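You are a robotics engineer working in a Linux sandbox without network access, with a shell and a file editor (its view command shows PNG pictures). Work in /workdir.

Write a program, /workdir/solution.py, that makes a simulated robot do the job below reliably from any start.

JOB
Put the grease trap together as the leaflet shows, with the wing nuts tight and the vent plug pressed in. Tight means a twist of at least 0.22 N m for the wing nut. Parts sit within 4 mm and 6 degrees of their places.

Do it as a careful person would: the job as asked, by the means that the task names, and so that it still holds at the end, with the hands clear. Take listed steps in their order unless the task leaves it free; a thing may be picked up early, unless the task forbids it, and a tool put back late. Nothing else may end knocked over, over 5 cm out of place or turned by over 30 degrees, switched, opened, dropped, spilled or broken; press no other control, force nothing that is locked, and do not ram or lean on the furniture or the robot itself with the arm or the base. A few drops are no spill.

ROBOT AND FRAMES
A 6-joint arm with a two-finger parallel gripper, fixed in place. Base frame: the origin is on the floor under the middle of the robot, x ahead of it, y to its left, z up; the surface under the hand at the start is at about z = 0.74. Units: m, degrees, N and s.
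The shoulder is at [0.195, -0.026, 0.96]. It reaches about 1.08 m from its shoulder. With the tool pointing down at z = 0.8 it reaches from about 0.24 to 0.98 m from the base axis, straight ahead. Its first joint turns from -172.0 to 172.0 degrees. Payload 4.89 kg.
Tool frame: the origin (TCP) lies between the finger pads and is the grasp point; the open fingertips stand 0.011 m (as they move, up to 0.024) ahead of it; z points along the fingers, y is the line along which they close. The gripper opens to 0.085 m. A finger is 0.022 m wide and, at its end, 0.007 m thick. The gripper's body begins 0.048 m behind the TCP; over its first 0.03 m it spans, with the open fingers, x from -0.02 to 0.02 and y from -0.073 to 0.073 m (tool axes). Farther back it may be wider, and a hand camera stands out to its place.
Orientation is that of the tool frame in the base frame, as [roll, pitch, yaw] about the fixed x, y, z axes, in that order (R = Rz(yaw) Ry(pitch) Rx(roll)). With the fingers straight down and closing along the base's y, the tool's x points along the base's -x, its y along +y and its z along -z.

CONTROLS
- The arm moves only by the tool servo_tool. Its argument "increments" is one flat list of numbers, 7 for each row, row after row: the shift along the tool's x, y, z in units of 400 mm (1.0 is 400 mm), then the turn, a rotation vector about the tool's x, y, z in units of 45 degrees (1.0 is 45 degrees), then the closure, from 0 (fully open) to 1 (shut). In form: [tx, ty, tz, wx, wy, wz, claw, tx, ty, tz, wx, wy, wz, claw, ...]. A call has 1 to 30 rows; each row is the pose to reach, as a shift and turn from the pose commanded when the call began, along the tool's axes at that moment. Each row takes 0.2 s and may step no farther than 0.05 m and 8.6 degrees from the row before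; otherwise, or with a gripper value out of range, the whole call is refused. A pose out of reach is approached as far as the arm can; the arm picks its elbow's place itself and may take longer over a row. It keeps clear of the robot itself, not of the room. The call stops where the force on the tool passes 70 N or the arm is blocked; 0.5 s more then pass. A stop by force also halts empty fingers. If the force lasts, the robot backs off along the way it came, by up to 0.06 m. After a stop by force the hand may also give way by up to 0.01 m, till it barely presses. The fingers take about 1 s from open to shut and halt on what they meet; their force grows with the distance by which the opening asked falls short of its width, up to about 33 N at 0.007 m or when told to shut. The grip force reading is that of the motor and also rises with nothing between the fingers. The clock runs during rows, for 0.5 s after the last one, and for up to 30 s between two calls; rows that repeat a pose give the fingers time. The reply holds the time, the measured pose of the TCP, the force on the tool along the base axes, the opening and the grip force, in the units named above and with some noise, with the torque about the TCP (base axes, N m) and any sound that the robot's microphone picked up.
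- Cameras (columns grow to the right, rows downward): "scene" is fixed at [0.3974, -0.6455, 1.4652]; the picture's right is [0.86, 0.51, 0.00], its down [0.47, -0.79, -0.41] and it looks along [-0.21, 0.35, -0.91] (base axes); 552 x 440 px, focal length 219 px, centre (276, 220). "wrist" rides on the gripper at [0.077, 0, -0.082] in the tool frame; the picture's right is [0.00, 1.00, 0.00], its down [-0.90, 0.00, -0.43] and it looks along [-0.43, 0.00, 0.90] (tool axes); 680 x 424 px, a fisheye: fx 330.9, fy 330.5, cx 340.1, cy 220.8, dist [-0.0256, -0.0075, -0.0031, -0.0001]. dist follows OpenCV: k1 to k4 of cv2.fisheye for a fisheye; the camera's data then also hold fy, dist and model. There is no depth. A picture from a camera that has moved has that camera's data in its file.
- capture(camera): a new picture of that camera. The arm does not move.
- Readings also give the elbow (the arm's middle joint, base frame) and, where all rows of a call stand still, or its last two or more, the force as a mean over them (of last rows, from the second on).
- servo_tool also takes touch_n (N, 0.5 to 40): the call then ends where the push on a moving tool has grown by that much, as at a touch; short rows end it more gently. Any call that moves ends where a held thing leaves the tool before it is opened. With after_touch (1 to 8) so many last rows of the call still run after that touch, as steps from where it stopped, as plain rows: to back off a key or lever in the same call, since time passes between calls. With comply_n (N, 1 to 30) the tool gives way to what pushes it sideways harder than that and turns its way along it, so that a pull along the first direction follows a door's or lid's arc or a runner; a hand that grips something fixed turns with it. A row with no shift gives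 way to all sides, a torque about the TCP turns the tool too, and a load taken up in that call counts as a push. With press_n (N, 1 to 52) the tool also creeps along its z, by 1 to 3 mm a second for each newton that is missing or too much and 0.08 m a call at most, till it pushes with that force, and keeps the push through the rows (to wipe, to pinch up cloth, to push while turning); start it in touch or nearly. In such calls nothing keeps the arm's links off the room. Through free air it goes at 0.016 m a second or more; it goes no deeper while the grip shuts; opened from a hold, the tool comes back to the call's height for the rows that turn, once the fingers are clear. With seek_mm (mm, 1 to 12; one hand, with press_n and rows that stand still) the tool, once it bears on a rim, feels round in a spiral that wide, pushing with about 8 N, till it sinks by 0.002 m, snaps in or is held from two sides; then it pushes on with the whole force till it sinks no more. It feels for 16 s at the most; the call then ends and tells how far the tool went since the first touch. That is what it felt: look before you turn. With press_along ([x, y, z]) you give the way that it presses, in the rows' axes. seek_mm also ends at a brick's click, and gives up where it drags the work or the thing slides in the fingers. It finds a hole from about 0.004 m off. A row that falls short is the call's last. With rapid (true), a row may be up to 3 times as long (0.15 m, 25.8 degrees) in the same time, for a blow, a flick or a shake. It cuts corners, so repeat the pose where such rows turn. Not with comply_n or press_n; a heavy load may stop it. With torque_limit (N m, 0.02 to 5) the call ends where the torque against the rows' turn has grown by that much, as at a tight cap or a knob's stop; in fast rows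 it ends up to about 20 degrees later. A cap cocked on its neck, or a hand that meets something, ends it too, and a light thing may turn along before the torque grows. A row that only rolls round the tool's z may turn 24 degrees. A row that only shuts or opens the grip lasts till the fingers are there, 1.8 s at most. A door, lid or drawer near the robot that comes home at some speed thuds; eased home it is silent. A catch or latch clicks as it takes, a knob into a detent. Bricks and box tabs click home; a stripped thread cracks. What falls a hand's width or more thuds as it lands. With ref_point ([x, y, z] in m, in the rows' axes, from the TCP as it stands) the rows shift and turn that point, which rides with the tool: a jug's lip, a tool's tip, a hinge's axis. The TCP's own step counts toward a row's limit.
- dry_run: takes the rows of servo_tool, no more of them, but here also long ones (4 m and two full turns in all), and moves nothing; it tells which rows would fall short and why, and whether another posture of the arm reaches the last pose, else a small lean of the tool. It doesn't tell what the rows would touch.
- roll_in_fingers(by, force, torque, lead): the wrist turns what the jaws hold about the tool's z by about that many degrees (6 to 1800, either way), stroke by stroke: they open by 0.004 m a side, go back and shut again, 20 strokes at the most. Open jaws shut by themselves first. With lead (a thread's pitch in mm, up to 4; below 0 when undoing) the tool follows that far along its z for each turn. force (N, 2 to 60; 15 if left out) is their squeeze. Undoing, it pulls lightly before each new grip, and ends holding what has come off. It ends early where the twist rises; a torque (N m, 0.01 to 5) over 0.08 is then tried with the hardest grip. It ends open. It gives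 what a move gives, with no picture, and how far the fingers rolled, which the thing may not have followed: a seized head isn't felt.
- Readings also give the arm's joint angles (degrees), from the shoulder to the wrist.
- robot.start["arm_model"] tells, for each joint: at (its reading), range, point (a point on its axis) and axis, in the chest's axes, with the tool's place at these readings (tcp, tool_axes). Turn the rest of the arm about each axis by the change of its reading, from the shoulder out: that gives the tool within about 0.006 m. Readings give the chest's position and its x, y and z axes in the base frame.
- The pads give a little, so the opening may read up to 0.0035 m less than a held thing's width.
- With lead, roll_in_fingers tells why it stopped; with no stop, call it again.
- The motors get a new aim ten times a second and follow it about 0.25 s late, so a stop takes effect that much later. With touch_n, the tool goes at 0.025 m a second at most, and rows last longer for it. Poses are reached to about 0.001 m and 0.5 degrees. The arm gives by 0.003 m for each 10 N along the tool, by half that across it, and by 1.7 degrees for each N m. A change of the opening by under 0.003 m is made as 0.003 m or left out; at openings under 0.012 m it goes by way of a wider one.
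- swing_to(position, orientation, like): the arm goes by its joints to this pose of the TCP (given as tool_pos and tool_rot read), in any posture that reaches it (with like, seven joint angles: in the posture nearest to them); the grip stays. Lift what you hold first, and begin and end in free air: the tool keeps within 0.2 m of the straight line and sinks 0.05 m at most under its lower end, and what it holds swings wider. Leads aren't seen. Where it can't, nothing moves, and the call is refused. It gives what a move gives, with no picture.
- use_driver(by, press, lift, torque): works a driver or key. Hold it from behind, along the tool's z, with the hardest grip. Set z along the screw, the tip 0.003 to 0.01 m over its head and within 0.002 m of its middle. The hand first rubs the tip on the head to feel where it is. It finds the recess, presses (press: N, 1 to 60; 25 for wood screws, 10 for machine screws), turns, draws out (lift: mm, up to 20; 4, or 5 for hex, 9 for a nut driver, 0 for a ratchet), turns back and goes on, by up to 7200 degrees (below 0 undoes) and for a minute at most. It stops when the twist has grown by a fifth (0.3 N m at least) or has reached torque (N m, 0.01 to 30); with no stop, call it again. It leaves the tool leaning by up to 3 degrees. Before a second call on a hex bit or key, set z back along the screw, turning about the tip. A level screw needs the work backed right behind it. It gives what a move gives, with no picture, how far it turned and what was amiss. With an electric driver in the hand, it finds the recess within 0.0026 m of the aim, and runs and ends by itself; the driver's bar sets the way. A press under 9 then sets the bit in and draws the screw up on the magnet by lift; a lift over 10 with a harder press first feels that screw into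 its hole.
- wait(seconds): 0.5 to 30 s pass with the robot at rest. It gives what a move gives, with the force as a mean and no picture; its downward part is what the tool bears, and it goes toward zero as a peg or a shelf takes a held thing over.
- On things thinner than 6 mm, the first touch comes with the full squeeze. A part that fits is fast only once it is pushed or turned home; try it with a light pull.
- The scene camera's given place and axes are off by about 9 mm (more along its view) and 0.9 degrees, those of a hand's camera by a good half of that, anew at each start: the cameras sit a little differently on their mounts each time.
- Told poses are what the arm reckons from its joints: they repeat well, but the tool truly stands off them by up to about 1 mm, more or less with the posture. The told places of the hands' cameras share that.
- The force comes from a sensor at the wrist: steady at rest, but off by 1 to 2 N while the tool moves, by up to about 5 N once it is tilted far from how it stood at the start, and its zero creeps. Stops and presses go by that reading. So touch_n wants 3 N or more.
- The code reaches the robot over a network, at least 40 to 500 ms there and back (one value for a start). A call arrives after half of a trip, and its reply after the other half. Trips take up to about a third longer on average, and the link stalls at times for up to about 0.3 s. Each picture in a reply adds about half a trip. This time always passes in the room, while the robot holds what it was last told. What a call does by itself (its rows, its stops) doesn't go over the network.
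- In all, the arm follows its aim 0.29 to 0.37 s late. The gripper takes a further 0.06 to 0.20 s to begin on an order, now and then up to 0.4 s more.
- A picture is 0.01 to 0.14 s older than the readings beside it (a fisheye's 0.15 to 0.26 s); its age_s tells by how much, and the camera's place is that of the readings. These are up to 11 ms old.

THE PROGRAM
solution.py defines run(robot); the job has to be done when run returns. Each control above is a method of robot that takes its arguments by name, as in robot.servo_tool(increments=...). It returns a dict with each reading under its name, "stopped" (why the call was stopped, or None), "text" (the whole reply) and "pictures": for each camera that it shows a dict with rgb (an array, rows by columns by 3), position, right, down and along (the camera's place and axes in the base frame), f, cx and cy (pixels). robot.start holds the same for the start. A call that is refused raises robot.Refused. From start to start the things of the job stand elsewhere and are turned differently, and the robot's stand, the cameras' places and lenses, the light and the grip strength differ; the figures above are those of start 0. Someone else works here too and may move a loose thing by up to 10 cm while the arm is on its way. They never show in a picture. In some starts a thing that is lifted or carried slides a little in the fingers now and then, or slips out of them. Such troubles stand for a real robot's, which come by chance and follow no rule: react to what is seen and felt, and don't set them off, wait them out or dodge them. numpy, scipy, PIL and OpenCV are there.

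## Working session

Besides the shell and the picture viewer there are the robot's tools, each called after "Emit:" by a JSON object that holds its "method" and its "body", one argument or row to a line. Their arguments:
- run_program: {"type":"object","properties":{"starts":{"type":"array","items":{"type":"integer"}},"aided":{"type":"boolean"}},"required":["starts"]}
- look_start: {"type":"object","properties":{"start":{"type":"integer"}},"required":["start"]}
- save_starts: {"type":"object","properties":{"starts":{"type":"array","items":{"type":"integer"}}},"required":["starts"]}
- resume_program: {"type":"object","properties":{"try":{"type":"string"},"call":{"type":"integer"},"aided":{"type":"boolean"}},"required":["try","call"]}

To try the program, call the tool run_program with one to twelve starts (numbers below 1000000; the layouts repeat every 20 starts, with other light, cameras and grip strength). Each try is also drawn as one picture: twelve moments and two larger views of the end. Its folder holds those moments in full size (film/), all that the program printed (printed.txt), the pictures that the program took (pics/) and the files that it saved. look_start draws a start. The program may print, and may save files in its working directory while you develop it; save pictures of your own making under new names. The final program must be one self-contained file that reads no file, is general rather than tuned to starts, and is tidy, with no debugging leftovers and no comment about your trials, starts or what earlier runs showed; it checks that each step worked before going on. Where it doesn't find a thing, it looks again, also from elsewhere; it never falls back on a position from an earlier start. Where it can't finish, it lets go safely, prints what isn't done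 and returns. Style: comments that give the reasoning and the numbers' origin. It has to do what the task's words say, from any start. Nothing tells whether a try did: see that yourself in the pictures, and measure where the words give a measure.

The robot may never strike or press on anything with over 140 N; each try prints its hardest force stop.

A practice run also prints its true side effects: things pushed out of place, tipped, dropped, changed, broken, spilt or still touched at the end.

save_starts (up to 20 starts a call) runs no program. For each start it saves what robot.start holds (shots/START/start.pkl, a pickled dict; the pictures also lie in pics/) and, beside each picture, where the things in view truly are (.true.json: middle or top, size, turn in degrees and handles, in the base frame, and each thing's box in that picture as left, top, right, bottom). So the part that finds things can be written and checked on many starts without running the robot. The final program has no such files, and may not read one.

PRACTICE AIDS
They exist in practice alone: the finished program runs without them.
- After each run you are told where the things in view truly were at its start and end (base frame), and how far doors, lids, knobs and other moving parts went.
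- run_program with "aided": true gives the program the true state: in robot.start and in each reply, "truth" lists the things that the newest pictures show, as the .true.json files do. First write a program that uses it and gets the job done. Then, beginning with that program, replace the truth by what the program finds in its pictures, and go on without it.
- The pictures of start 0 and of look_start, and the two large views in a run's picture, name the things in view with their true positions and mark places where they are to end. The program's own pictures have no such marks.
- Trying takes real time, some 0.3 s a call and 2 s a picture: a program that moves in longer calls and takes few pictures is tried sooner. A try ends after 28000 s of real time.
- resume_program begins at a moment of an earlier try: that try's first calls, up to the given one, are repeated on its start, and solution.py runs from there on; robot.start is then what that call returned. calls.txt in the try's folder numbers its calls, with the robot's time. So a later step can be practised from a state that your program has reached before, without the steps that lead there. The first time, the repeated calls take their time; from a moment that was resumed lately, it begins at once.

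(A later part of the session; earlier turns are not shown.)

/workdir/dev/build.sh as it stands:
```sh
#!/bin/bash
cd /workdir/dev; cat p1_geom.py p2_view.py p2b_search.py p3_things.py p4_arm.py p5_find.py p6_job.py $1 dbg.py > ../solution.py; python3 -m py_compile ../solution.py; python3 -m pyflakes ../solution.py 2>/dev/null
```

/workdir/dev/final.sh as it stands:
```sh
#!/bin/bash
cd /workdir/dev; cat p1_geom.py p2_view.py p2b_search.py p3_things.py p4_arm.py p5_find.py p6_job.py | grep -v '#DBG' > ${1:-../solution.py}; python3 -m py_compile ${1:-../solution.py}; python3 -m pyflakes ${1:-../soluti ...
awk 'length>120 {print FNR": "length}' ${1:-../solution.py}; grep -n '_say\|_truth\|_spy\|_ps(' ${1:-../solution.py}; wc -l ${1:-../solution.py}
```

```bash
cd /workdir/dev; sed -n 300,600p p6_job.py
```

```text
        arm.lower(hand.p[2] - 15 * MM)
        self.check_hold()
        arm.press(15)      # enough to turn it between the pads till its whole foot bears
        _say('stood', _ps(hand.inverse() * arm.pose), _ps(arm.pose)); _truth(self.part, spot)  #DBG
        arm.grip(9 * MM)
        arm.move(spot * grasp, step=8 * MM)
        arm.grip(0)
        self.held = grasp.inverse()
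        self.check_hold()
        return spot

    def regrip(self, grasp):
        """Gives the held baffle the grasp, however it hangs. One that hangs sideways or head down is
        first gripped aslant by a corner, which lets the hand stand it on its next edge."""
        while quarters := round(upright_pitch(self.held) / 90):
            (stood, corner), side = on_edge(quarters), np.sign(quarters)
            self.stand(stood.inverse() * pinch((corner - 11 * MM) * [side, 0, 1], self.part.width, 0, -48 * side))
        spot = self.stand(grasp)
        view = self.arm.look()
        self.lift(view.tool * baffle_in_hand(view, self.part, view.tool.inverse() * spot, standing=True), view)

    def in_hand(self, view, guess):
        """The held part's pose in the tool frame, as the view shows it. Its weight draws it down between
        the pads, and it may swing there; in a short part that neither shows nor matters."""
        part = self.part
        if part in BAFFLES:
            return baffle_in_hand(view, part, guess)
        view = view.behind(finger_boxes(part.width + 4 * MM))      # the camera sees into the gap between the pads

        def fit_from(down, swing):
            pose = view.tool * guess * Pose([0, 0, -down], turn(y=swing))
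            return fit_edges([view], Held(part), pose, (0, 0.5, 4, 0, 3 * part.long, 0), (6, 4, 3, 2))

        # The fit at the moment of gripping tells how well the model can match.
        fit = fit_from(0, 0)
        self.match = self.match or fit.support
        if fit.support < 0.8 * self.match:
            swings = (0, 4, -4, 8, -8) if part.long else (0,)
            slides = product(np.arange(0, part.top - part.grip_z + 7 * MM, 5 * MM), swings)
            other = best_of(fit_from(*slide) for slide in slides)
            fit = other if other.support > fit.support + 0.15 else fit
        _say('  in hand', round(fit.support, 2), fit.count)  #DBG
        return view.tool.inverse() * fit.pose if fit.support > 0.6 * self.match else guess

    def tank_shows(self, view, overview):
        return self.bench.follow_tank(view.behind(view.screens + [self.held(self.part.corners)]), overview)

    def carry(self, goal, clearance=0.0):
        """Takes the held part to over the goal."""
        hand = goal * self.held.inverse()
        hand = hand.raised(CARRY + clearance - goal(self.part.corners)[:, 2].min())
        self.arm.travel(hand, hand.p[2] - clearance)

    def line_up(self, seat):
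        """Carries the part to over its seat, with a fresh look at both the tank and the part in the hand."""
        arm, bench, part = self.arm, self.bench, self.part
        for _ in range(TRIES):
            tank = bench.tank
            if part is LID:      # it hides what is under it, so the look is taken from beside the tank
                side = tank.R[:, 1] * np.sign(tank.R[:, 1] @ (SHOULDER - tank.p))
                self.carry((tank * seat).shifted(0.19 * side), 0.05)
            else:
                self.carry(tank * seat)
            view = arm.look()
            _was = self.held  #DBG
            self.held = self.in_hand(view, self.held * self.bias.inverse()) * self.bias
            _say('slide', _ps(_was.inverse() * self.held)); _truth(part, view.tool * self.held)  #DBG
            if not self.tank_shows(view, False):
                arm.travel(bench.from_above(), CLEAR)
                if not self.tank_shows(arm.look(), True):
                    continue
            if apart(tank, bench.tank) < 3 * MM:
                return self.carry(bench.tank * seat)
        raise Trouble("the tank couldn't be made out")

    def put(self, seat):
        """Lowers the held part into its seat and lets go."""
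        arm, part, gripped = self.arm, self.part, self.held
        self.line_up(seat)
        self.check_hold()
        slide = gripped.inverse() * self.held
        if part in BAFFLES and (abs(slide.p[2]) > 10 * MM or slide.tilt > 1):      # half of its hold is gone by then
            raise Trouble(f"the {part.name} has slid in the fingers")
        target = self.bench.tank * seat
        goal = target * self.held.inverse()
        entry = goal.raised(part.rim + 4 * MM - seat.p[2] + part.height)
        on_rim = arm.lower(entry.p[2], 0.02)
        # A baffle has 1.5 mm of play between the walls. Pushing on one that is caught at an end would
        # swing it in the fingers, so it is lifted and tried a little farther along instead.
        for nudge in [] if on_rim else [0, 2, -2, 4, -4] if part in BAFFLES else [0]:
            self.check_hold()
            arm.move(arm.aim.at_height(entry.p[2]))
            arm.settle(entry.shifted(nudge * MM * target.R[:, 0]), self.held([0, 0, -part.height]))
            arm.lower(goal.p[2] - part.slack - 2 * MM)
            on_rim = arm.pose.p[2] > entry.p[2] - 12 * MM
            _say('down', nudge, _ps(target.inverse() * arm.pose * self.held))  #DBG
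            if not on_rim:
                break
        self.check_hold()
        if arm.pose.p[2] > goal.p[2] + part.slack and not (on_rim and part in BAFFLES):
            arm.press(part.push, seek_mm=5)
            _say('sought', _ps(target.inverse() * arm.pose * self.held))  #DBG
        # The plug's push is more than the pads hold, so they end anywhere along it; feel() has the last word.
        deepest = 20 * MM if part is PLUG else part.slack
        if not self.holding(part) or not -deepest < arm.pose.p[2] - goal.p[2] < part.slack:
            raise Trouble(f"the {part.name} didn't go into its place")
        arm.grip(part.opening)
        self.part = None

    def feel(self, part, seat):
        """Sets the fingertips on the part's top and pushes it home; returns how far it stands proud."""
        arm, opening = self.arm, max(0.0, part.width - 9 * MM)
        top = (self.bench.tank * seat).raised(part.top + finger_reach(opening)) * Pose(R=FINGERS_DOWN)
        above = top.at_height(max(top.p[2] + 15 * MM, arm.aim.p[2]))
        arm.travel(above, above.p[2], opening)
        arm.lower(top.p[2] - 6 * MM, 2 * MM)
        if 1.5 * MM < arm.pose.p[2] - top.p[2] < 25 * MM:      # any higher, it hasn't entered its seat
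            arm.press(part.push)
        proud = arm.pose.p[2] - top.p[2]
        _say('feel', part.name, '%.1f' % (proud * 1000))  #DBG
        return proud

    def check_seat(self, part, seat):
        proud = self.feel(part, seat)
        if abs(proud) > 2.5 * MM:
            raise Astray(f"the {part.name} isn't seated", (self.bench.tank * seat).raised(proud) if proud > 0 else None)

    def check_lid(self, seat):
        """Checks the lid by sight. From now on it hides the gasket, and the tank is followed by it."""
        bench = self.bench
        for across in 90, 0, 45:
            view = bench.look_at(bench.tank.p, 0.24, bench.outward(bench.tank.yaw + across), -15)
            fit = fit_edges([view], LID, bench.tank * seat, (3, 3, 0, 0, 0, 1), ROUGH)
            lid = facing([view], fit.pose, VENT)
            _say('lid', _ps(bench.tank.inverse() * fit.pose), round(fit.support, 2), fit.count)  #DBG
            if lid and abs(wrap(lid.yaw - bench.tank.yaw)) > 90:
                raise Astray("the lid's vent is at the wrong end", lid)
            if lid:
                bench.landmark = LID, bench.tank.inverse() * lid
                return
        raise Trouble("the lid couldn't be made out on the tank")

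    def start_nut(self, seat):
        """Gives the nut that rests on its stud the first turn, under a light push so that the thread catches."""
        arm, hand = self.arm, self.bench.tank * seat * NUT.grasp()      # a new grip, upright and on the stud's axis
        arm.settle(hand.at_height(max(hand.p[2], arm.aim.p[2])))
        arm.lower(hand.p[2])
        arm.grip(0)
        if not self.holding(NUT):
            raise Astray("the wing nut isn't on its stud", None)
        arm.press(4, 5)
        self.turned = WRIST_RANGE - 3 - wrist_angle(arm.aim)
        arm.send(rolled(arm.aim, self.turned), press_n=4, torque_limit=0.15)
        arm.grip(WINGS)

    def screw_down(self, seat):
        """Runs the nut down to the lid, half a turn a stroke. The rows of a stroke only roll, since
        torque_limit watches the axis of their first turn, however slight that is."""
        arm = self.arm
        hand = self.bench.tank * seat * NUT.grasp()
        whole = 360 * THREAD / PITCH
        arm.move(Pose(hand.p, hand_rotation(hand_yaw(arm.aim.R))).at_height(arm.aim.p[2]))
        while self.turned < 1.5 * whole:
            # The hand yields to the stud's sideways push, by 2/3 of the arm's give of 0.15 mm a newton.
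            top = arm.aim.shifted(0.1 * MM * arm.force).at_height(hand.p[2] - THREAD * min(1, self.turned / whole))
            back = [arm.aim, top] + rolled(top, -180 * (wrist_angle(top) > 180 - WRIST_RANGE))
            sweep = WRIST_RANGE - 3 - wrist_angle(back[-1])
            forth = rolled(back[-1], sweep, PITCH * sweep / 360)
            claws = [1 - WINGS / FULL_OPENING] * (len(back) + 1) + [1] * (len(forth) + 3)
            bound = arm.send(back + back[-1:] * 2 + forth + forth[-1:] * 2, claws, torque_limit=0.12)
            self.turned += wrist_angle(arm.pose) - wrist_angle(back[-1])
            if bound:
                _say('bound', round(self.turned), bound)  #DBG
                arm.grip(WINGS)
                if self.turned > 0.7 * whole:      # sooner than that, it can't be the lid
                    return
                break
            if not self.holding(NUT):
                raise Astray("the wing nut came off its stud", None)
        arm.grip(WINGS)
        raise Trouble("the wing nut doesn't run down its thread")

    def tighten(self):
        """Turns in small steps till the twist, read at rest, is enough. It rises by up to 0.025 N m a degree."""
        arm = self.arm
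        if wrist_angle(arm.aim) > 20:
            arm.run(rolled(arm.aim, -180))
        idle = arm.twist
        arm.grip(0)
        while (twist := abs(arm.twist - idle)) < TIGHT:
            if wrist_angle(arm.aim) > WRIST_RANGE - 10:
                raise Trouble("the wing nut doesn't get tight")
            rows = rolled(arm.aim, np.clip((TIGHT - twist) / 0.025, 2, 8), rate=6)
            arm.run(rows + rows[-1:] * 2)
        _say('tight %.3f idle %.3f' % (twist, idle))  #DBG
        arm.grip(WINGS)

    def recover(self, seat):
        """After a trouble: straight up, with open fingers unless they hold their part. Says whether
        the part was lost right over its seat; else it is looked for where it fell."""
        arm, part = self.arm, self.part
        landed = False
        if part and not self.holding(part):
            pose = arm.pose * self.held
            landed = apart(pose, self.bench.tank * seat) < 10 * MM
            self.bench.places[part].insert(0, upright([*pose.p[:2], part.level], pose.yaw))
            self.part = None
            arm.grip(part.opening)
        elif not part and arm.claw == 1 and arm.opening > 1.5 * MM:
            arm.grip(min(FULL_OPENING, arm.opening + 15 * MM))
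        arm.send(arm.path([arm.aim.at_height(max(arm.aim.p[2], LEANING))], 0.01))
        return landed

    def install(self, part, seat):
        """One step of the leaflet. After a trouble it is taken up again from where the part then is."""
        placed, stuck, last = False, None, None
        if part in BAFFLES:      # each has its own clips
            self.origin = None
        for attempt in range(TRIES):
            try:
                if not placed:
                    if attempt and part in BAFFLES:
                        if not self.part:
                            self.retrieve(part)
                        _, grasp, turned_seat = self.plan(part, self.origin, seat)
                        self.regrip(grasp)
                    elif not self.part:
                        pose, grasp, turned_seat = self.hover(part, stuck, seat) if stuck else self.approach(part, seat)
                        stuck = None
                        self.take(part, pose, grasp)
                    self.put(turned_seat)
                    placed = True
                if part is NUT:
                    if not self.turned:
                        self.start_nut(turned_seat)
                    self.screw_down(turned_seat)
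                    self.tighten()
                else:
                    self.check_seat(part, turned_seat)
                if part is LID:
                    self.check_lid(seat)
                self.bench.fitted.append((part, seat))
                self.bench.forget(part, self.bench.tank * seat)
                return
            except Trouble as trouble:
                _say('TROUBLE', trouble)  #DBG
                last = trouble
                if isinstance(trouble, Missing) and (attempt or part not in BAFFLES):
                    break
                if isinstance(trouble, Astray):
                    placed, stuck = False, trouble.pose
                placed |= self.recover(seat)
        raise last

    def finish(self):
        """Puts back what is still in the hand and leaves the hand open, well over the bench."""
        arm = self.arm
        if self.part:
            self.carry(self.origin)
            arm.lower((self.origin * self.held.inverse()).p[2] - 6 * MM)
            arm.grip(self.part.opening)
        arm.travel(arm.aim.at_height(max(arm.aim.p[2], 1.02)), 1.02, FULL_OPENING)


def run(robot):
    job = Job(robot)
    try:
        job.bench.survey()
        for part, seat in STEPS:
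            job.install(part, seat)
        print("The grease trap is put together.")
    except (Trouble, robot.Refused) as trouble:
        left = ", ".join(part.name for part, _ in STEPS[len(job.bench.fitted):])
        print(f"Stopped, as {trouble}. Not done: {left}.")
    try:
        job.finish()
    except (Trouble, robot.Refused) as trouble:
        print(f"The hand isn't clear, as {trouble}.")
    job.arm.look(); _say('END', [(t['name'], t['centre'], t['foot_top_z'], t['yaw'], t['tilt']) for t in _spy.truth or []])  #DBG
```

```bash
cd /workdir/dev; mkdir -p old; for f in p1_geom p2_view p2b_search p3_things p4_arm p5_find p6_job; do cp $f.py old/${f}_026.py; done; ./build.sh; ./final.sh /tmp/final.py; python3 unused.py /tmp/final.py; cat dbg.py | head -80
```

```text
1726 /tmp/final.py
unused global run


import pickle as _pickle, time as _time
class _Spy:
    def __init__(s, robot):
        s.r = robot; s.start = robot.start; s.Refused = robot.Refused; s.n = 0; s.f = open('log.pkl', 'wb'); s.t = open('calls.log', 'w')
        _pickle.dump(('start', {}, robot.start), s.f); s.truth = robot.start.get('truth'); s.t0 = _time.time()
    def __getattr__(s, name):
        def call(**kw):
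            try: d = getattr(s.r, name)(**kw)
            except s.Refused as e:
                s.t.write(f'REFUSED {name} {kw} {e}\n'); s.t.flush(); raise
            s.n += 1
            if d.get('truth'): s.truth = d['truth']
            _pickle.dump((name, kw, d), s.f); s.f.flush()
            opts = {k: (v if k != 'press_along' else '') for k, v in kw.items() if k != 'increments'}
            skip = ('clock', 'tool_pos', 'tool_rot', 'ft_force', 'moment', 'gripper_width', 'gripper_force', 'joint angles', 'elbow', 'chest', 'joints allow', 'taken', 'mean force')
            extra = [l.replace('the force on the tool changed by as much as was asked; the commanded pose now lies on the row\'s line, as far along as the tool got', 'TOUCH') for l in d['text'].split('\n') if not l.startswith(skip)]
            if 'tool_pos' in d:
                s.t.write(f"{s.n} t{d['clock']} r{len(kw.get('increments', []))//7} {opts or ''} p{d['tool_pos']} {d['tool_rot']} F{d.get('mean force', d['ft_force'])} M{d['moment'][2]} w{d['gripper_width']} g{d['gripper_force']} j{d['joint angles'][-1]} {' | '.join(extra)}\n")
            else: s.t.write(f"{s.n} {name} {opts['camera'] if name == 'capture' else ''} real{_time.time() - s.t0:.0f} {' | '.join(extra)}\n")
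            s.t.flush()
            return d
        return call
def _say(*a):
    _spy.t.write('# ' + ' '.join(str(x) for x in a).replace('np.float64', '').replace('np.float32', '') + '\n'); _spy.t.flush()
def _ps(P): return '[%.1f %.1f %.1f | %.2f %.2f %.2f]' % (*(P.p * 1000), *Rotation.from_matrix(P.R).as_euler('xyz', degrees=True))
def _truth(part, pose):
    ts = [t for t in _spy.truth or [] if part.name in t['name']]
    if ts:
        c = pose([0, 0, (part.top - part.height) / 2])
        t = min(ts, key=lambda t: np.linalg.norm(t['centre'] - c))
        _say('   truth-est', ((t['centre'] - c) @ pose.R * 1000).round(0), 'yaw %.0f' % wrap(t['yaw'] - pose.yaw, 90) if part.period else '', 'tilt', t['tilt'], 'est tilt %.0f' % pose.tilt)
_run = run
def run(robot):
    global _spy
    _spy = _Spy(robot)
    _run(_spy)
```

Emit:
{"method": "run_program", "body": {
  "starts": [120,125,126,132,133,135,136,137,138,139,121,122]
}}

```text
start 120: the program ran to its end; ended at 1245 s after 456 calls; force stops 0; side effects: none; picture: runs/026_start120/film.png
truly, at the start (base frame, m): grease trap tank middle [0.356, -0.631, 0.806], turned -137.0 degrees; blue baffle middle [0.22, -0.901, 0.791], turned -51.0 degrees; yellow baffle middle [0.144, -0.808, 0.791], turned -51.0 degrees; green baffle middle [0.182, -0.854, 0.791], turned -51.0 degrees; strainer basket middle [0.109, -0.726, 0.789], turned -141.0 degrees; skimming cup middle [0.028, -0.793, 0.776], turned -141.0 degrees; inlet pipe middle [0.118, -0.965, 0.771], turned -141.0 degrees; outlet pipe middle [0.064, -0.9, 0.786], turned -141.0 degrees; trap lid middle [0.696, -0.358, 0.771], turned 12.0 degrees; wing nut middle [0.352, -0.459, 0.751], turned 45.0 degrees
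truly, at the end (base frame, m): grease trap tank middle [0.355, -0.631, 0.806], turned -137.0 degrees; trap lid middle [0.355, -0.632, 0.871], turned -137.0 degrees; wing nut middle [0.288, -0.761, 0.867], turned -23.0 degrees; wing nut middle [0.489, -0.572, 0.867], turned -23.0 degrees; wing nut middle [0.222, -0.691, 0.867], turned -22.0 degrees; wing nut middle [0.423, -0.502, 0.867], turned -19.0 degrees; vent plug middle [0.293, -0.69, 0.867], turned 147.0 degrees; grease trap parts tray middle [0.112, -0.84, 0.752], turned -141.0 degrees; grease trap leaflet middle [0.634, -0.806, 0.873], turned -136.0 degrees
The grease trap is put together.

start 125: the program ran to its end; ended at 1186 s after 414 calls; force stops 0; side effects: none; picture: runs/026_start125/film.png
truly, at the start (base frame, m): grease trap tank middle [0.646, -0.116, 0.806], turned 173.0 degrees; blue baffle middle [0.809, -0.357, 0.791], turned -2.0 degrees; yellow baffle middle [0.689, -0.353, 0.791], turned -2.0 degrees; green baffle middle [0.749, -0.355, 0.791], turned -2.0 degrees; strainer basket middle [0.605, -0.325, 0.789], turned -92.0 degrees; skimming cup middle [0.601, -0.43, 0.776], turned -92.0 degrees; inlet pipe middle [0.79, -0.477, 0.771], turned -92.0 degrees; outlet pipe middle [0.705, -0.473, 0.786], turned -92.0 degrees; trap lid middle [0.695, 0.346, 0.771], turned 67.0 degrees; wing nut middle [0.558, 0.048, 0.751], turned -116.0 degrees; wing nut middle [0.665, 0.13, 0.754], turned -90.0 degrees; wing nut middle [0.725, 0.13, 0.754], turned -90.0 degrees; wing nut middle [0.785, 0.13, 0.754], turned -90.0 degrees; vent plug middle [0.845, 0.13, 0.758], turned -90.0 degrees; grease trap parts tray middle [0.725, 0.21, 0.748], turned -90.0 degrees
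truly, at the end (base frame, m): grease trap tank middle [0.646, -0.115, 0.806], turned 173.0 degrees; trap lid middle [0.646, -0.115, 0.871], turned 173.0 degrees; wing nut middle [0.777, -0.179, 0.867], turned 13.0 degrees; wing nut middle [0.788, -0.084, 0.867], turned 45.0 degrees; wing nut middle [0.503, -0.147, 0.867], turned 14.0 degrees; wing nut middle [0.514, -0.051, 0.867], turned 10.0 degrees; vent plug middle [0.562, -0.105, 0.867], turned -97.0 degrees; grease trap parts tray middle [0.693, -0.398, 0.752], turned -92.0 degrees
The grease trap is put together.

start 126: the program ran to its end; ended at 1108 s after 402 calls; force stops 0; side effects: none; picture: runs/026_start126/film.png
truly, at the start (base frame, m): grease trap tank middle [0.456, 0.483, 0.806], turned 40.0 degrees; blue baffle middle [0.707, 0.372, 0.791], turned 51.0 degrees; yellow baffle middle [0.631, 0.279, 0.791], turned 51.0 degrees; green baffle middle [0.669, 0.325, 0.791], turned 51.0 degrees; strainer basket middle [0.557, 0.229, 0.789], turned -39.0 degrees; skimming cup middle [0.639, 0.163, 0.776], turned -39.0 degrees; inlet pipe middle [0.79, 0.284, 0.771], turned -39.0 degrees; outlet pipe middle [0.736, 0.219, 0.786], turned -39.0 degrees; trap lid middle [0.296, 0.835, 0.768], turned 42.0 degrees; wing nut middle [0.235, 0.382, 0.751], turned -144.0 degrees; wing nut middle [0.283, 0.641, 0.754], turned -47.0 degrees; wing nut middle [0.327, 0.681, 0.754], turned -47.0 degrees; wing nut middle [0.371, 0.722, 0.754], turned -47.0 degrees; vent plug middle [0.415, 0.763, 0.758], turned -47.0 degrees; grease trap parts tray middle [0.669, 0.254, 0.752], turned -39.0 degrees
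truly, at the end (base frame, m): grease trap tank middle [0.456, 0.483, 0.806], turned 40.0 degrees; trap lid middle [0.456, 0.482, 0.871], turned 40.0 degrees; wing nut middle [0.32, 0.43, 0.867], turned -85.0 degrees; wing nut middle [0.382, 0.357, 0.867], turned -84.0 degrees; wing nut middle [0.53, 0.609, 0.867], turned -89.0 degrees; wing nut middle [0.592, 0.536, 0.867], turned -90.0 degrees; vent plug middle [0.521, 0.537, 0.867], turned -65.0 degrees; grease trap leaflet middle [0.743, 0.637, 0.873], turned -44.0 degrees; grease trap parts tray middle [0.669, 0.254, 0.752], turned -39.0 degrees; grease trap parts tray middle [0.272, 0.74, 0.748], turned -47.0 degrees
The grease trap is put together.

start 132: the program ran to its end; ended at 1070 s after 394 calls; force stops 0; side effects: none; picture: runs/026_start132/film.png
truly, at the start (base frame, m): grease trap tank middle [0.692, -0.055, 0.806], turned -170.0 degrees; blue baffle middle [0.81, -0.315, 0.791], turned 1.0 degrees; yellow baffle middle [0.69, -0.318, 0.791], turned 1.0 degrees; green baffle middle [0.75, -0.316, 0.791], turned 1.0 degrees; strainer basket middle [0.605, -0.295, 0.789], turned -89.0 degrees; skimming cup middle [0.607, -0.4, 0.776], turned -89.0 degrees; inlet pipe middle [0.798, -0.435, 0.771], turned -89.0 degrees; outlet pipe middle [0.713, -0.437, 0.786], turned -89.0 degrees; trap lid middle [0.782, 0.367, 0.771], turned 163.0 degrees; wing nut middle [0.611, 0.089, 0.751], turned 87.0 degrees; wing nut middle [0.68, 0.188, 0.754], turned -91.0 degrees; wing nut middle [0.74, 0.187, 0.754], turned -91.0 degrees; wing nut middle [0.8, 0.186, 0.754], turned -91.0 degrees; vent plug middle [0.86, 0.184, 0.758], turned -91.0 degrees; grease trap parts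 tray middle [0.696, -0.362, 0.752], turned -89.0 degrees
truly, at the end (base frame, m): grease trap tank middle [0.692, -0.055, 0.806], turned -170.0 degrees; trap lid middle [0.693, -0.055, 0.871], turned -170.0 degrees; wing nut middle [0.836, -0.078, 0.867], turned -147.0 degrees; wing nut middle [0.547, -0.032, 0.867], turned -147.0 degrees; wing nut middle [0.564, -0.126, 0.867], turned -144.0 degrees; wing nut middle [0.819, 0.017, 0.867], turned -145.0 degrees; vent plug middle [0.609, -0.07, 0.867], turned -81.0 degrees; grease trap parts tray middle [0.696, -0.362, 0.752], turned -89.0 degrees
The grease trap is put together.

start 133: the program ran to its end; ended at 1241 s after 412 calls; force stops 0; side effects: none; picture: runs/026_start133/film.png
truly, at the start (base frame, m): grease trap tank middle [0.623, -0.426, 0.806], turned -48.0 degrees; blue baffle middle [0.497, -0.659, 0.791], turned -25.0 degrees; yellow baffle middle [0.388, -0.607, 0.791], turned -25.0 degrees; green baffle middle [0.442, -0.633, 0.791], turned -25.0 degrees; strainer basket middle [0.322, -0.548, 0.789], turned -115.0 degrees; skimming cup middle [0.277, -0.643, 0.776], turned -115.0 degrees; inlet pipe middle [0.431, -0.761, 0.771], turned -115.0 degrees; outlet pipe middle [0.355, -0.724, 0.786], turned -115.0 degrees; trap lid middle [0.897, -0.116, 0.771], turned -23.0 degrees; wing nut middle [0.6, -0.217, 0.751], turned 61.0 degrees; wing nut middle [0.765, -0.22, 0.754], turned -130.0 degrees; wing nut middle [0.811, -0.259, 0.754], turned -130.0 degrees; wing nut middle [0.856, -0.298, 0.754], turned -130.0 degrees; vent plug middle [0.902, -0.336, 0.758], turned -130.0 degrees; grease trap parts tray middle [0.373, -0.65, 0.752], turned -115.0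 degrees
truly, at the end (base frame, m): grease trap tank middle [0.624, -0.426, 0.806], turned -48.0 degrees; trap lid middle [0.625, -0.425, 0.871], turned -48.0 degrees; wing nut middle [0.566, -0.292, 0.867], turned -172.0 degrees; wing nut middle [0.681, -0.561, 0.867], turned -177.0 degrees; wing nut middle [0.752, -0.496, 0.867], turned -177.0 degrees; wing nut middle [0.495, -0.356, 0.867], turned -171.0 degrees; vent plug middle [0.682, -0.488, 0.867], turned -149.0 degrees; grease trap leaflet middle [0.875, -0.607, 0.873], turned -136.0 degrees; grease trap parts tray middle [0.862, -0.198, 0.748], turned -130.0 degrees; grease trap parts tray middle [0.375, -0.651, 0.752], turned -116.0 degrees
The grease trap is put together.

start 135: the program ran to its end; ended at 1194 s after 408 calls; force stops 0; side effects: none; picture: runs/026_start135/film.png
truly, at the start (base frame, m): grease trap tank middle [0.543, 0.063, 0.806], turned 5.0 degrees; blue baffle middle [0.689, -0.25, 0.791], turned 2.0 degrees; yellow baffle middle [0.57, -0.254, 0.791], turned 2.0 degrees; green baffle middle [0.629, -0.252, 0.791], turned 2.0 degrees; strainer basket middle [0.484, -0.232, 0.789], turned -88.0 degrees; skimming cup middle [0.487, -0.337, 0.776], turned -88.0 degrees; inlet pipe middle [0.679, -0.371, 0.771], turned -88.0 degrees; outlet pipe middle [0.594, -0.374, 0.786], turned -88.0 degrees; trap lid middle [0.673, 0.472, 0.771], turned -170.0 degrees; wing nut middle [0.503, 0.18, 0.751], turned -14.0 degrees; wing nut middle [0.554, 0.29, 0.754], turned -85.0 degrees; wing nut middle [0.614, 0.295, 0.754], turned -85.0 degrees; wing nut middle [0.674, 0.3, 0.754], turned -85.0 degrees; vent plug middle [0.734, 0.305, 0.758], turned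 -85.0 degrees; grease trap parts tray middle [0.576, -0.299, 0.752], turned -88.0 degrees
truly, at the end (base frame, m): grease trap tank middle [0.543, 0.063, 0.806], turned 5.0 degrees; trap lid middle [0.542, 0.062, 0.871], turned 5.0 degrees; wing nut middle [0.401, 0.099, 0.867], turned 62.0 degrees; wing nut middle [0.676, 0.121, 0.867], turned -125.0 degrees; wing nut middle [0.409, 0.004, 0.867], turned -142.0 degrees; wing nut middle [0.684, 0.026, 0.867], turned -153.0 degrees; vent plug middle [0.627, 0.069, 0.867], turned -96.0 degrees; grease trap leaflet middle [0.894, -0.048, 0.873], turned -97.0 degrees; grease trap parts tray middle [0.607, 0.375, 0.748], turned -85.0 degrees
The grease trap is put together.

start 136: the program ran to its end; ended at 1139 s after 395 calls; force stops 0; side effects: none; picture: runs/026_start136/film.png
truly, at the start (base frame, m): grease trap tank middle [0.473, -0.542, 0.806], turned -138.0 degrees; blue baffle middle [0.391, -0.849, 0.791], turned -46.0 degrees; yellow baffle middle [0.308, -0.763, 0.791], turned -46.0 degrees; green baffle middle [0.35, -0.806, 0.791], turned -46.0 degrees; strainer basket middle [0.267, -0.684, 0.789], turned -136.0 degrees; skimming cup middle [0.191, -0.757, 0.776], turned -136.0 degrees; inlet pipe middle [0.294, -0.922, 0.771], turned -136.0 degrees; outlet pipe middle [0.235, -0.86, 0.786], turned -136.0 degrees; trap lid middle [0.859, -0.346, 0.771], turned -68.0 degrees; wing nut middle [0.436, -0.311, 0.751], turned 78.0 degrees; wing nut middle [0.633, -0.378, 0.754], turned -135.0 degrees; vent plug middle [0.76, -0.506, 0.758], turned -135.0 degrees
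truly, at the end (base frame, m): grease trap tank middle [0.472, -0.542, 0.806], turned -138.0 degrees; trap lid middle [0.471, -0.542, 0.871], turned -137.0 degrees; wing nut middle [0.403, -0.67, 0.867], turned 160.0 degrees; wing nut middle [0.607, -0.484, 0.867], turned 3.0 degrees; wing nut middle [0.338, -0.599, 0.867], turned -28.0 degrees; wing nut middle [0.542, -0.413, 0.867], turned 9.0 degrees; vent plug middle [0.408, -0.599, 0.867], turned 132.0 degrees; grease trap parts tray middle [0.281, -0.8, 0.752], turned -136.0 degrees; grease trap leaflet middle [0.751, -0.739, 0.873], turned -137.0 degrees
The grease trap is put together.

start 137: the program ran to its end; ended at 1252 s after 403 calls; force stops 0; side effects: none; picture: runs/026_start137/film.png
truly, at the start (base frame, m): grease trap tank middle [0.464, 0.538, 0.806], turned 65.0 degrees; blue baffle middle [0.79, 0.428, 0.791], turned 40.0 degrees; yellow baffle middle [0.697, 0.352, 0.791], turned 40.0 degrees; green baffle middle [0.743, 0.39, 0.791], turned 40.0 degrees; strainer basket middle [0.616, 0.316, 0.789], turned -50.0 degrees; skimming cup middle [0.683, 0.236, 0.776], turned -50.0 degrees; inlet pipe middle [0.855, 0.326, 0.771], turned -50.0 degrees; outlet pipe middle [0.789, 0.272, 0.786], turned -50.0 degrees; trap lid middle [0.202, 0.853, 0.771], turned 68.0 degrees; wing nut middle [0.191, 0.601, 0.751], turned 65.0 degrees; wing nut middle [0.308, 0.704, 0.754], turned -45.0 degrees; wing nut middle [0.35, 0.746, 0.754], turned -45.0 degrees; wing nut middle [0.392, 0.788, 0.754], turned -45.0 degrees; vent plug middle [0.435, 0.831, 0.758], turned -45.0 degrees; grease trap parts tray middle [0.73, 0.32, 0.752], turned -50.0 degrees
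truly, at the end (base frame, m): grease trap tank middle [0.463, 0.538, 0.806], turned 65.0 degrees; trap lid middle [0.463, 0.54, 0.871], turned 65.0 degrees; wing nut middle [0.565, 0.643, 0.867], turned 84.0 degrees; wing nut middle [0.479, 0.684, 0.867], turned -96.0 degrees; wing nut middle [0.447, 0.393, 0.867], turned -97.0 degrees; wing nut middle [0.361, 0.434, 0.867], turned 85.0 degrees; vent plug middle [0.5, 0.617, 0.867], turned -37.0 degrees; grease trap leaflet middle [0.675, 0.845, 0.873], turned -45.0 degrees; grease trap parts tray middle [0.293, 0.802, 0.748], turned -45.0 degrees
The grease trap is put together.

start 138: the program ran to its end; ended at 1213 s after 398 calls; force stops 0; side effects: none; picture: runs/026_start138/film.png
truly, at the start (base frame, m): grease trap tank middle [0.642, -0.249, 0.806], turned -177.0 degrees; blue baffle middle [0.752, -0.477, 0.791], turned -3.0 degrees; yellow baffle middle [0.632, -0.472, 0.791], turned -3.0 degrees; green baffle middle [0.692, -0.474, 0.791], turned -3.0 degrees; strainer basket middle [0.548, -0.443, 0.789], turned -93.0 degrees; skimming cup middle [0.544, -0.548, 0.776], turned -93.0 degrees; inlet pipe middle [0.731, -0.596, 0.771], turned -93.0 degrees; outlet pipe middle [0.647, -0.592, 0.786], turned -93.0 degrees; trap lid middle [0.71, 0.182, 0.771], turned -26.0 degrees; wing nut middle [0.463, -0.048, 0.751], turned 164.0 degrees; wing nut middle [0.615, -0.02, 0.754], turned -90.0 degrees; wing nut middle [0.675, -0.02, 0.754], turned -90.0 degrees; vent plug middle [0.795, -0.019, 0.758], turned -90.0 degrees
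truly, at the end (base frame, m): grease trap tank middle [0.642, -0.249, 0.806], turned -177.0 degrees; trap lid middle [0.644, -0.25, 0.871], turned -177.0 degrees; wing nut middle [0.778, -0.194, 0.867], turned -152.0 degrees; wing nut middle [0.783, -0.29, 0.867], turned 29.0 degrees; wing nut middle [0.502, -0.209, 0.867], turned -6.0 degrees; wing nut middle [0.507, -0.305, 0.867], turned -7.0 degrees; vent plug middle [0.559, -0.254, 0.867], turned -76.0 degrees; grease trap parts tray middle [0.636, -0.517, 0.752], turned -93.0 degrees; grease trap parts tray middle [0.676, 0.06, 0.748], turned -90.0 degrees; grease trap leaflet middle [0.954, -0.315, 0.873], turned -93.0 degrees
The grease trap is put together.

start 139: the program ran to its end; ended at 1172 s after 410 calls; force stops 0; side effects: none; picture: runs/026_start139/film.png
truly, at the start (base frame, m): grease trap tank middle [0.723, 0.061, 0.806], turned 174.0 degrees; blue baffle middle [0.811, -0.249, 0.791], turned -4.0 degrees; yellow baffle middle [0.691, -0.241, 0.791], turned -4.0 degrees; green baffle middle [0.751, -0.245, 0.791], turned -4.0 degrees; strainer basket middle [0.608, -0.211, 0.789], turned -94.0 degrees; skimming cup middle [0.601, -0.315, 0.776], turned -94.0 degrees; inlet pipe middle [0.788, -0.368, 0.771], turned -94.0 degrees; outlet pipe middle [0.703, -0.362, 0.786], turned -94.0 degrees; trap lid middle [0.691, 0.412, 0.771], turned 161.0 degrees; wing nut middle [0.496, 0.093, 0.751], turned 8.0 degrees; wing nut middle [0.625, 0.239, 0.754], turned -92.0 degrees; wing nut middle [0.685, 0.237, 0.754], turned -92.0 degrees; wing nut middle [0.745, 0.235, 0.754], turned -92.0 degrees; vent plug middle [0.805, 0.233, 0.758], turned -92.0 degrees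; grease trap parts tray middle [0.693, -0.286, 0.752], turned -94.0 degrees
truly, at the end (base frame, m): grease trap tank middle [0.723, 0.061, 0.806], turned 174.0 degrees; trap lid middle [0.724, 0.062, 0.871], turned 174.0 degrees; wing nut middle [0.59, 0.122, 0.867], turned 44.0 degrees; wing nut middle [0.855, 0.0, 0.867], turned 43.0 degrees; wing nut middle [0.865, 0.095, 0.867], turned 55.0 degrees; wing nut middle [0.581, 0.027, 0.867], turned 44.0 degrees; vent plug middle [0.64, 0.07, 0.867], turned -98.0 degrees; grease trap parts tray middle [0.687, 0.317, 0.748], turned -92.0 degrees; grease trap leaflet middle [0.995, -0.015, 0.873], turned -90.0 degrees
The grease trap is put together.

start 121: the program ran to its end; ended at 501 s after 163 calls; force stops 0; side effects: none; picture: runs/026_start121/film.png
truly, at the start (base frame, m): grease trap tank middle [0.389, -0.623, 0.806], turned 133.0 degrees; blue baffle middle [0.23, -0.854, 0.791], turned -38.0 degrees; yellow baffle middle [0.135, -0.781, 0.791], turned -38.0 degrees; green baffle middle [0.182, -0.818, 0.791], turned -38.0 degrees; strainer basket middle [0.083, -0.709, 0.789], turned -128.0 degrees; skimming cup middle [0.019, -0.792, 0.776], turned -128.0 degrees; inlet pipe middle [0.144, -0.94, 0.771], turned -128.0 degrees; outlet pipe middle [0.077, -0.888, 0.786], turned -128.0 degrees; trap lid middle [0.683, -0.343, 0.771], turned 164.0 degrees; wing nut middle [0.36, -0.448, 0.751], turned -37.0 degrees; wing nut middle [0.461, -0.419, 0.754], turned -136.0 degrees; wing nut middle [0.503, -0.462, 0.754], turned -136.0 degrees; wing nut middle [0.544, -0.506, 0.754], turned -136.0 degrees; vent plug middle [0.586, -0.549, 0.758], turned -137.0 degrees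; grease trap parts tray middle [0.561, -0.407, 0.748], turned -136.0 degrees
truly, at the end (base frame, m): grease trap tank middle [0.389, -0.623, 0.806], turned 133.0 degrees; blue baffle middle [0.23, -0.854, 0.791], turned -38.0 degrees; yellow baffle middle [0.121, -0.777, 0.763], turned 142.0 degrees; green baffle middle [0.182, -0.818, 0.791], turned -38.0 degrees; strainer basket middle [0.082, -0.709, 0.789], turned -128.0 degrees; skimming cup middle [0.019, -0.792, 0.776], turned -128.0 degrees; inlet pipe middle [0.144, -0.94, 0.771], turned -128.0 degrees; outlet pipe middle [0.077, -0.888, 0.786], turned -128.0 degrees; trap lid middle [0.683, -0.343, 0.771], turned 164.0 degrees; vent plug middle [0.586, -0.549, 0.758], turned -137.0 degrees; grease trap parts tray middle [0.111, -0.82, 0.752], turned -128.0 degrees
Stopped, as the fingers didn't get hold of the yellow baffle. Not done: yellow baffle, green baffle, blue baffle, strainer basket, skimming cup, outlet pipe, inlet pipe, lid, wing nut, wing nut, wing nut, wing nut, vent plug.

start 122: the program ran to its end; ended at 1284 s after 422 calls; force stops 0; side effects: none; picture: runs/026_start122/film.png
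truly, at the start (base frame, m): grease trap tank middle [0.528, 0.494, 0.806], turned 51.0 degrees; blue baffle middle [0.842, 0.399, 0.791], turned 47.0 degrees; yellow baffle middle [0.76, 0.311, 0.791], turned 47.0 degrees; green baffle middle [0.801, 0.355, 0.791], turned 47.0 degrees; strainer basket middle [0.684, 0.266, 0.789], turned -43.0 degrees; skimming cup middle [0.761, 0.194, 0.776], turned -43.0 degrees; inlet pipe middle [0.919, 0.307, 0.771], turned -43.0 degrees; outlet pipe middle [0.862, 0.244, 0.786], turned -43.0 degrees; trap lid middle [0.316, 0.838, 0.771], turned -156.0 degrees; wing nut middle [0.359, 0.507, 0.751], turned 83.0 degrees; wing nut middle [0.368, 0.621, 0.754], turned -45.0 degrees; wing nut middle [0.411, 0.663, 0.754], turned -45.0 degrees; wing nut middle [0.453, 0.706, 0.754], turned -45.0 degrees; vent plug middle [0.495, 0.748, 0.758], turned -45.0 degrees
truly, at the end (base frame, m): grease trap tank middle [0.528, 0.494, 0.806], turned 51.0 degrees; trap lid middle [0.528, 0.494, 0.871], turned 51.0 degrees; wing nut middle [0.404, 0.417, 0.867], turned -104.0 degrees; wing nut middle [0.478, 0.357, 0.867], turned -99.0 degrees; wing nut middle [0.578, 0.631, 0.867], turned -81.0 degrees; wing nut middle [0.652, 0.571, 0.867], turned -112.0 degrees; vent plug middle [0.582, 0.559, 0.867], turned -39.0 degrees; grease trap leaflet middle [0.847, 0.662, 0.873], turned -43.0 degrees; grease trap parts tray middle [0.354, 0.719, 0.748], turned -45.0 degrees; grease trap parts tray middle [0.796, 0.284, 0.752], turned -43.0 degrees
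The grease trap is put together.
```

```bash
cd /workdir; grep TROUBLE runs/026*/calls.log; grep -n '^#' runs/026_start121/calls.log | cut -c1-260 | head -80
```

```text
runs/026_start120/calls.log:# TROUBLE the vent plug didn't go into its place
runs/026_start120/calls.log:# TROUBLE the vent plug didn't go into its place
runs/026_start121/calls.log:# TROUBLE the yellow baffle has slid in the fingers
runs/026_start121/calls.log:# TROUBLE the arm was stopped: stopped in row 6: the held thing left the tool; the commanded pose is now the measured one
runs/026_start121/calls.log:# TROUBLE the fingers didn't get hold of the yellow baffle
runs/026_start121/calls.log:# TROUBLE the fingers didn't get hold of the yellow baffle
runs/026_start121/calls.log:# TROUBLE the fingers didn't get hold of the yellow baffle
runs/026_start121/calls.log:# TROUBLE the fingers didn't get hold of the yellow baffle
runs/026_start121/calls.log:# TROUBLE the fingers didn't get hold of the yellow baffle
runs/026_start121/calls.log:# TROUBLE the fingers didn't get hold of the yellow baffle
runs/026_start122/calls.log:# TROUBLE the fingers met something on the way down to the wing nut
runs/026_start133/calls.log:# TROUBLE the arm was stopped: stopped in row 4: the held thing left the tool; the commanded pose is now the measured one
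1:# tank? [('[380.2 -626.4 860.7 | 0.00 0.00 133.44]', (1.0), 196), ('[379.5 -615.8 854.3 | 0.00 0.00 133.07]', (0.91), 117), ('[133.3 -647.8 852.7 | 0.00 0.00 142.03]', (0.85), 87)]
4:# tank above ('[380.6 -618.7 841.9 | 0.00 0.00 133.06]', (1.0), 196)
17:# tank [387.4 -621.5 853.0 | 0.00 0.00 133.32] 0.99 911 [(0.00377), (0.00592), (-0.00927), (-0.00306), (0.00281), (-0.00456)]
18:# facing cup ring 0.72 0.14
19:# matches yellow baffle [('[133.5 -778.8 840.9 | 0.16 0.00 52.38]', (0.81), 485)]
20:# matches green baffle [('[180.8 -815.6 840.4 | 0.29 0.00 52.54]', (0.74), 537), ('[180.8 -815.6 840.5 | 0.31 0.00 52.53]', (0.68), 533)]
21:# matches blue baffle [('[228.2 -852.4 839.3 | -0.18 -0.00 52.50]', (0.93), 543), ('[246.6 -829.0 839.6 | -0.08 0.00 51.03]', (0.46), 570), ('[217.6 -865.9 840.0 | -0.01 -0.00 52.73]', (0.53), 528)]
22:# matches strainer basket [('[81.8 -707.4 834.2 | 0.00 0.00 52.26]', (0.99), 324), ('[66.3 -695.3 834.6 | 0.00 0.00 52.57]', (0.45), 324), ('[94.6 -717.2 834.4 | 0.00 0.00 52.48]', (0.55), 324)]
23:# matches skimming cup [('[18.1 -790.0 810.6 | 0.00 0.00 0.00]', (0.94), 467)]
24:# matches outlet pipe [('[76.3 -885.5 828.7 | 0.00 0.00 0.00]', (0.99), 192), ('[142.0 -926.6 818.1 | 0.00 0.00 0.00]', (0.43), 183), ('[530.4 -806.8 823.4 | 0.00 0.00 0.00]', (0.45), 154)]
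25:# matches inlet pipe [('[143.3 -936.9 799.2 | 0.00 0.00 0.00]', (1.0), 223), ('[549.3 -826.3 797.2 | 0.00 0.00 0.00]', (0.58), 132)]
26:# matches lid [('[680.4 -342.5 756.6 | 0.49 -0.28 164.33]', (0.8), 500)]
27:# matches wing nut [('[541.6 -504.6 757.3 | 0.00 0.00 43.68]', (0.87), 403), ('[500.6 -461.0 757.3 | 0.00 0.00 43.75]', (0.84), 344), ('[459.5 -417.3 757.2 | 0.00 0.00 44.00]', (0.76), 343), ('[358.2 -447.0 753.7 | 0.00 0.00 144.46]', (0.53), 280)]
28:# matches vent plug [('[583.1 -547.3 769.8 | 0.00 0.00 0.00]', (0.89), 462)]
29:# plan yellow baffle cost 1.9 tilt 0 j6 33
32:# matches yellow baffle [('[133.7 -779.3 838.4 | 0.30 0.00 52.23]', (0.9), 138)]
33:# plan yellow baffle cost 1.9 tilt 0 j6 33
36:# near [133.7 -779.3 838.4 | 0.30 0.00 52.23] [134.0 -779.5 837.6 | -0.44 -0.00 -127.73] 0 0 1.0 138
41:# gripped [-0.0 0.0 -0.4 | 0.00 0.15 0.00] 0.0
45:# slide [0.0 0.0 -18.3 | 0.00 0.45 0.00]
46:# follow False [0.1 -0.1 0.0 | 0.00 0.00 0.05] 0.99 185 ('[0.1 -0.1 0.0 | 0.00 0.00 0.05]', (0.99), 185)
48:# TROUBLE the yellow baffle has slid in the fingers
50:# plan yellow baffle cost 1.9 tilt 0 j6 33
54:# stood [-0.5 0.6 1.8 | -0.30 -0.19 -0.03] [157.1 -799.6 859.0 | 179.70 0.70 52.30]
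59:# gripped [0.0 0.0 0.9 | 0.00 0.08 0.00] 0.0
62:# TROUBLE the arm was stopped: stopped in row 6: the held thing left the tool; the commanded pose is now the measured one
75:# dropped [145.2 -731.7 788.1 | 82.57 4.44 139.53] rms 2.9 filled 0.52 0.64
76:# retrieve 23 cost 31.2 [165.5 -747.9 804.0 | -141.67 -11.39 127.25] skew 42 upright at -20
86:# TROUBLE the fingers didn't get hold of the yellow baffle
98:# dropped [144.6 -731.5 786.5 | 83.01 5.15 139.58] rms 3.0 filled 0.53 0.64
99:# retrieve 19 cost 31.9 [144.7 -729.4 801.1 | -141.99 5.15 139.58] skew 45 upright at -0
109:# TROUBLE the fingers didn't get hold of the yellow baffle
121:# dropped [144.8 -731.4 786.4 | -83.54 -4.87 -40.39] rms 3.0 filled 0.55 0.64
122:# retrieve 18 cost 33.3 [158.3 -738.0 797.2 | -123.35 16.39 156.27] skew 28 upright at 20
132:# TROUBLE the fingers didn't get hold of the yellow baffle
144:# dropped [144.8 -731.6 786.7 | -83.30 -4.55 -40.30] rms 3.0 filled 0.52 0.64
145:# retrieve 19 cost 35.1 [158.3 -738.1 797.5 | 123.68 -16.16 -23.71] skew 28 upright at -20
156:# TROUBLE the fingers didn't get hold of the yellow baffle
168:# dropped [144.6 -731.5 786.3 | 83.21 5.42 139.75] rms 3.0 filled 0.54 0.64
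169:# retrieve 19 cost 35.9 [148.7 -733.7 800.6 | 141.26 10.30 -52.67] skew 42 upright at 20
180:# TROUBLE the fingers didn't get hold of the yellow baffle
192:# dropped [145.0 -731.6 786.9 | 83.18 5.05 139.54] rms 2.9 filled 0.53 0.64
193:# retrieve 18 cost 36.0 [172.4 -753.8 803.9 | 138.89 -20.52 -27.41] skew 42 upright at -20
204:# TROUBLE the fingers didn't get hold of the yellow baffle
208:# END []
```

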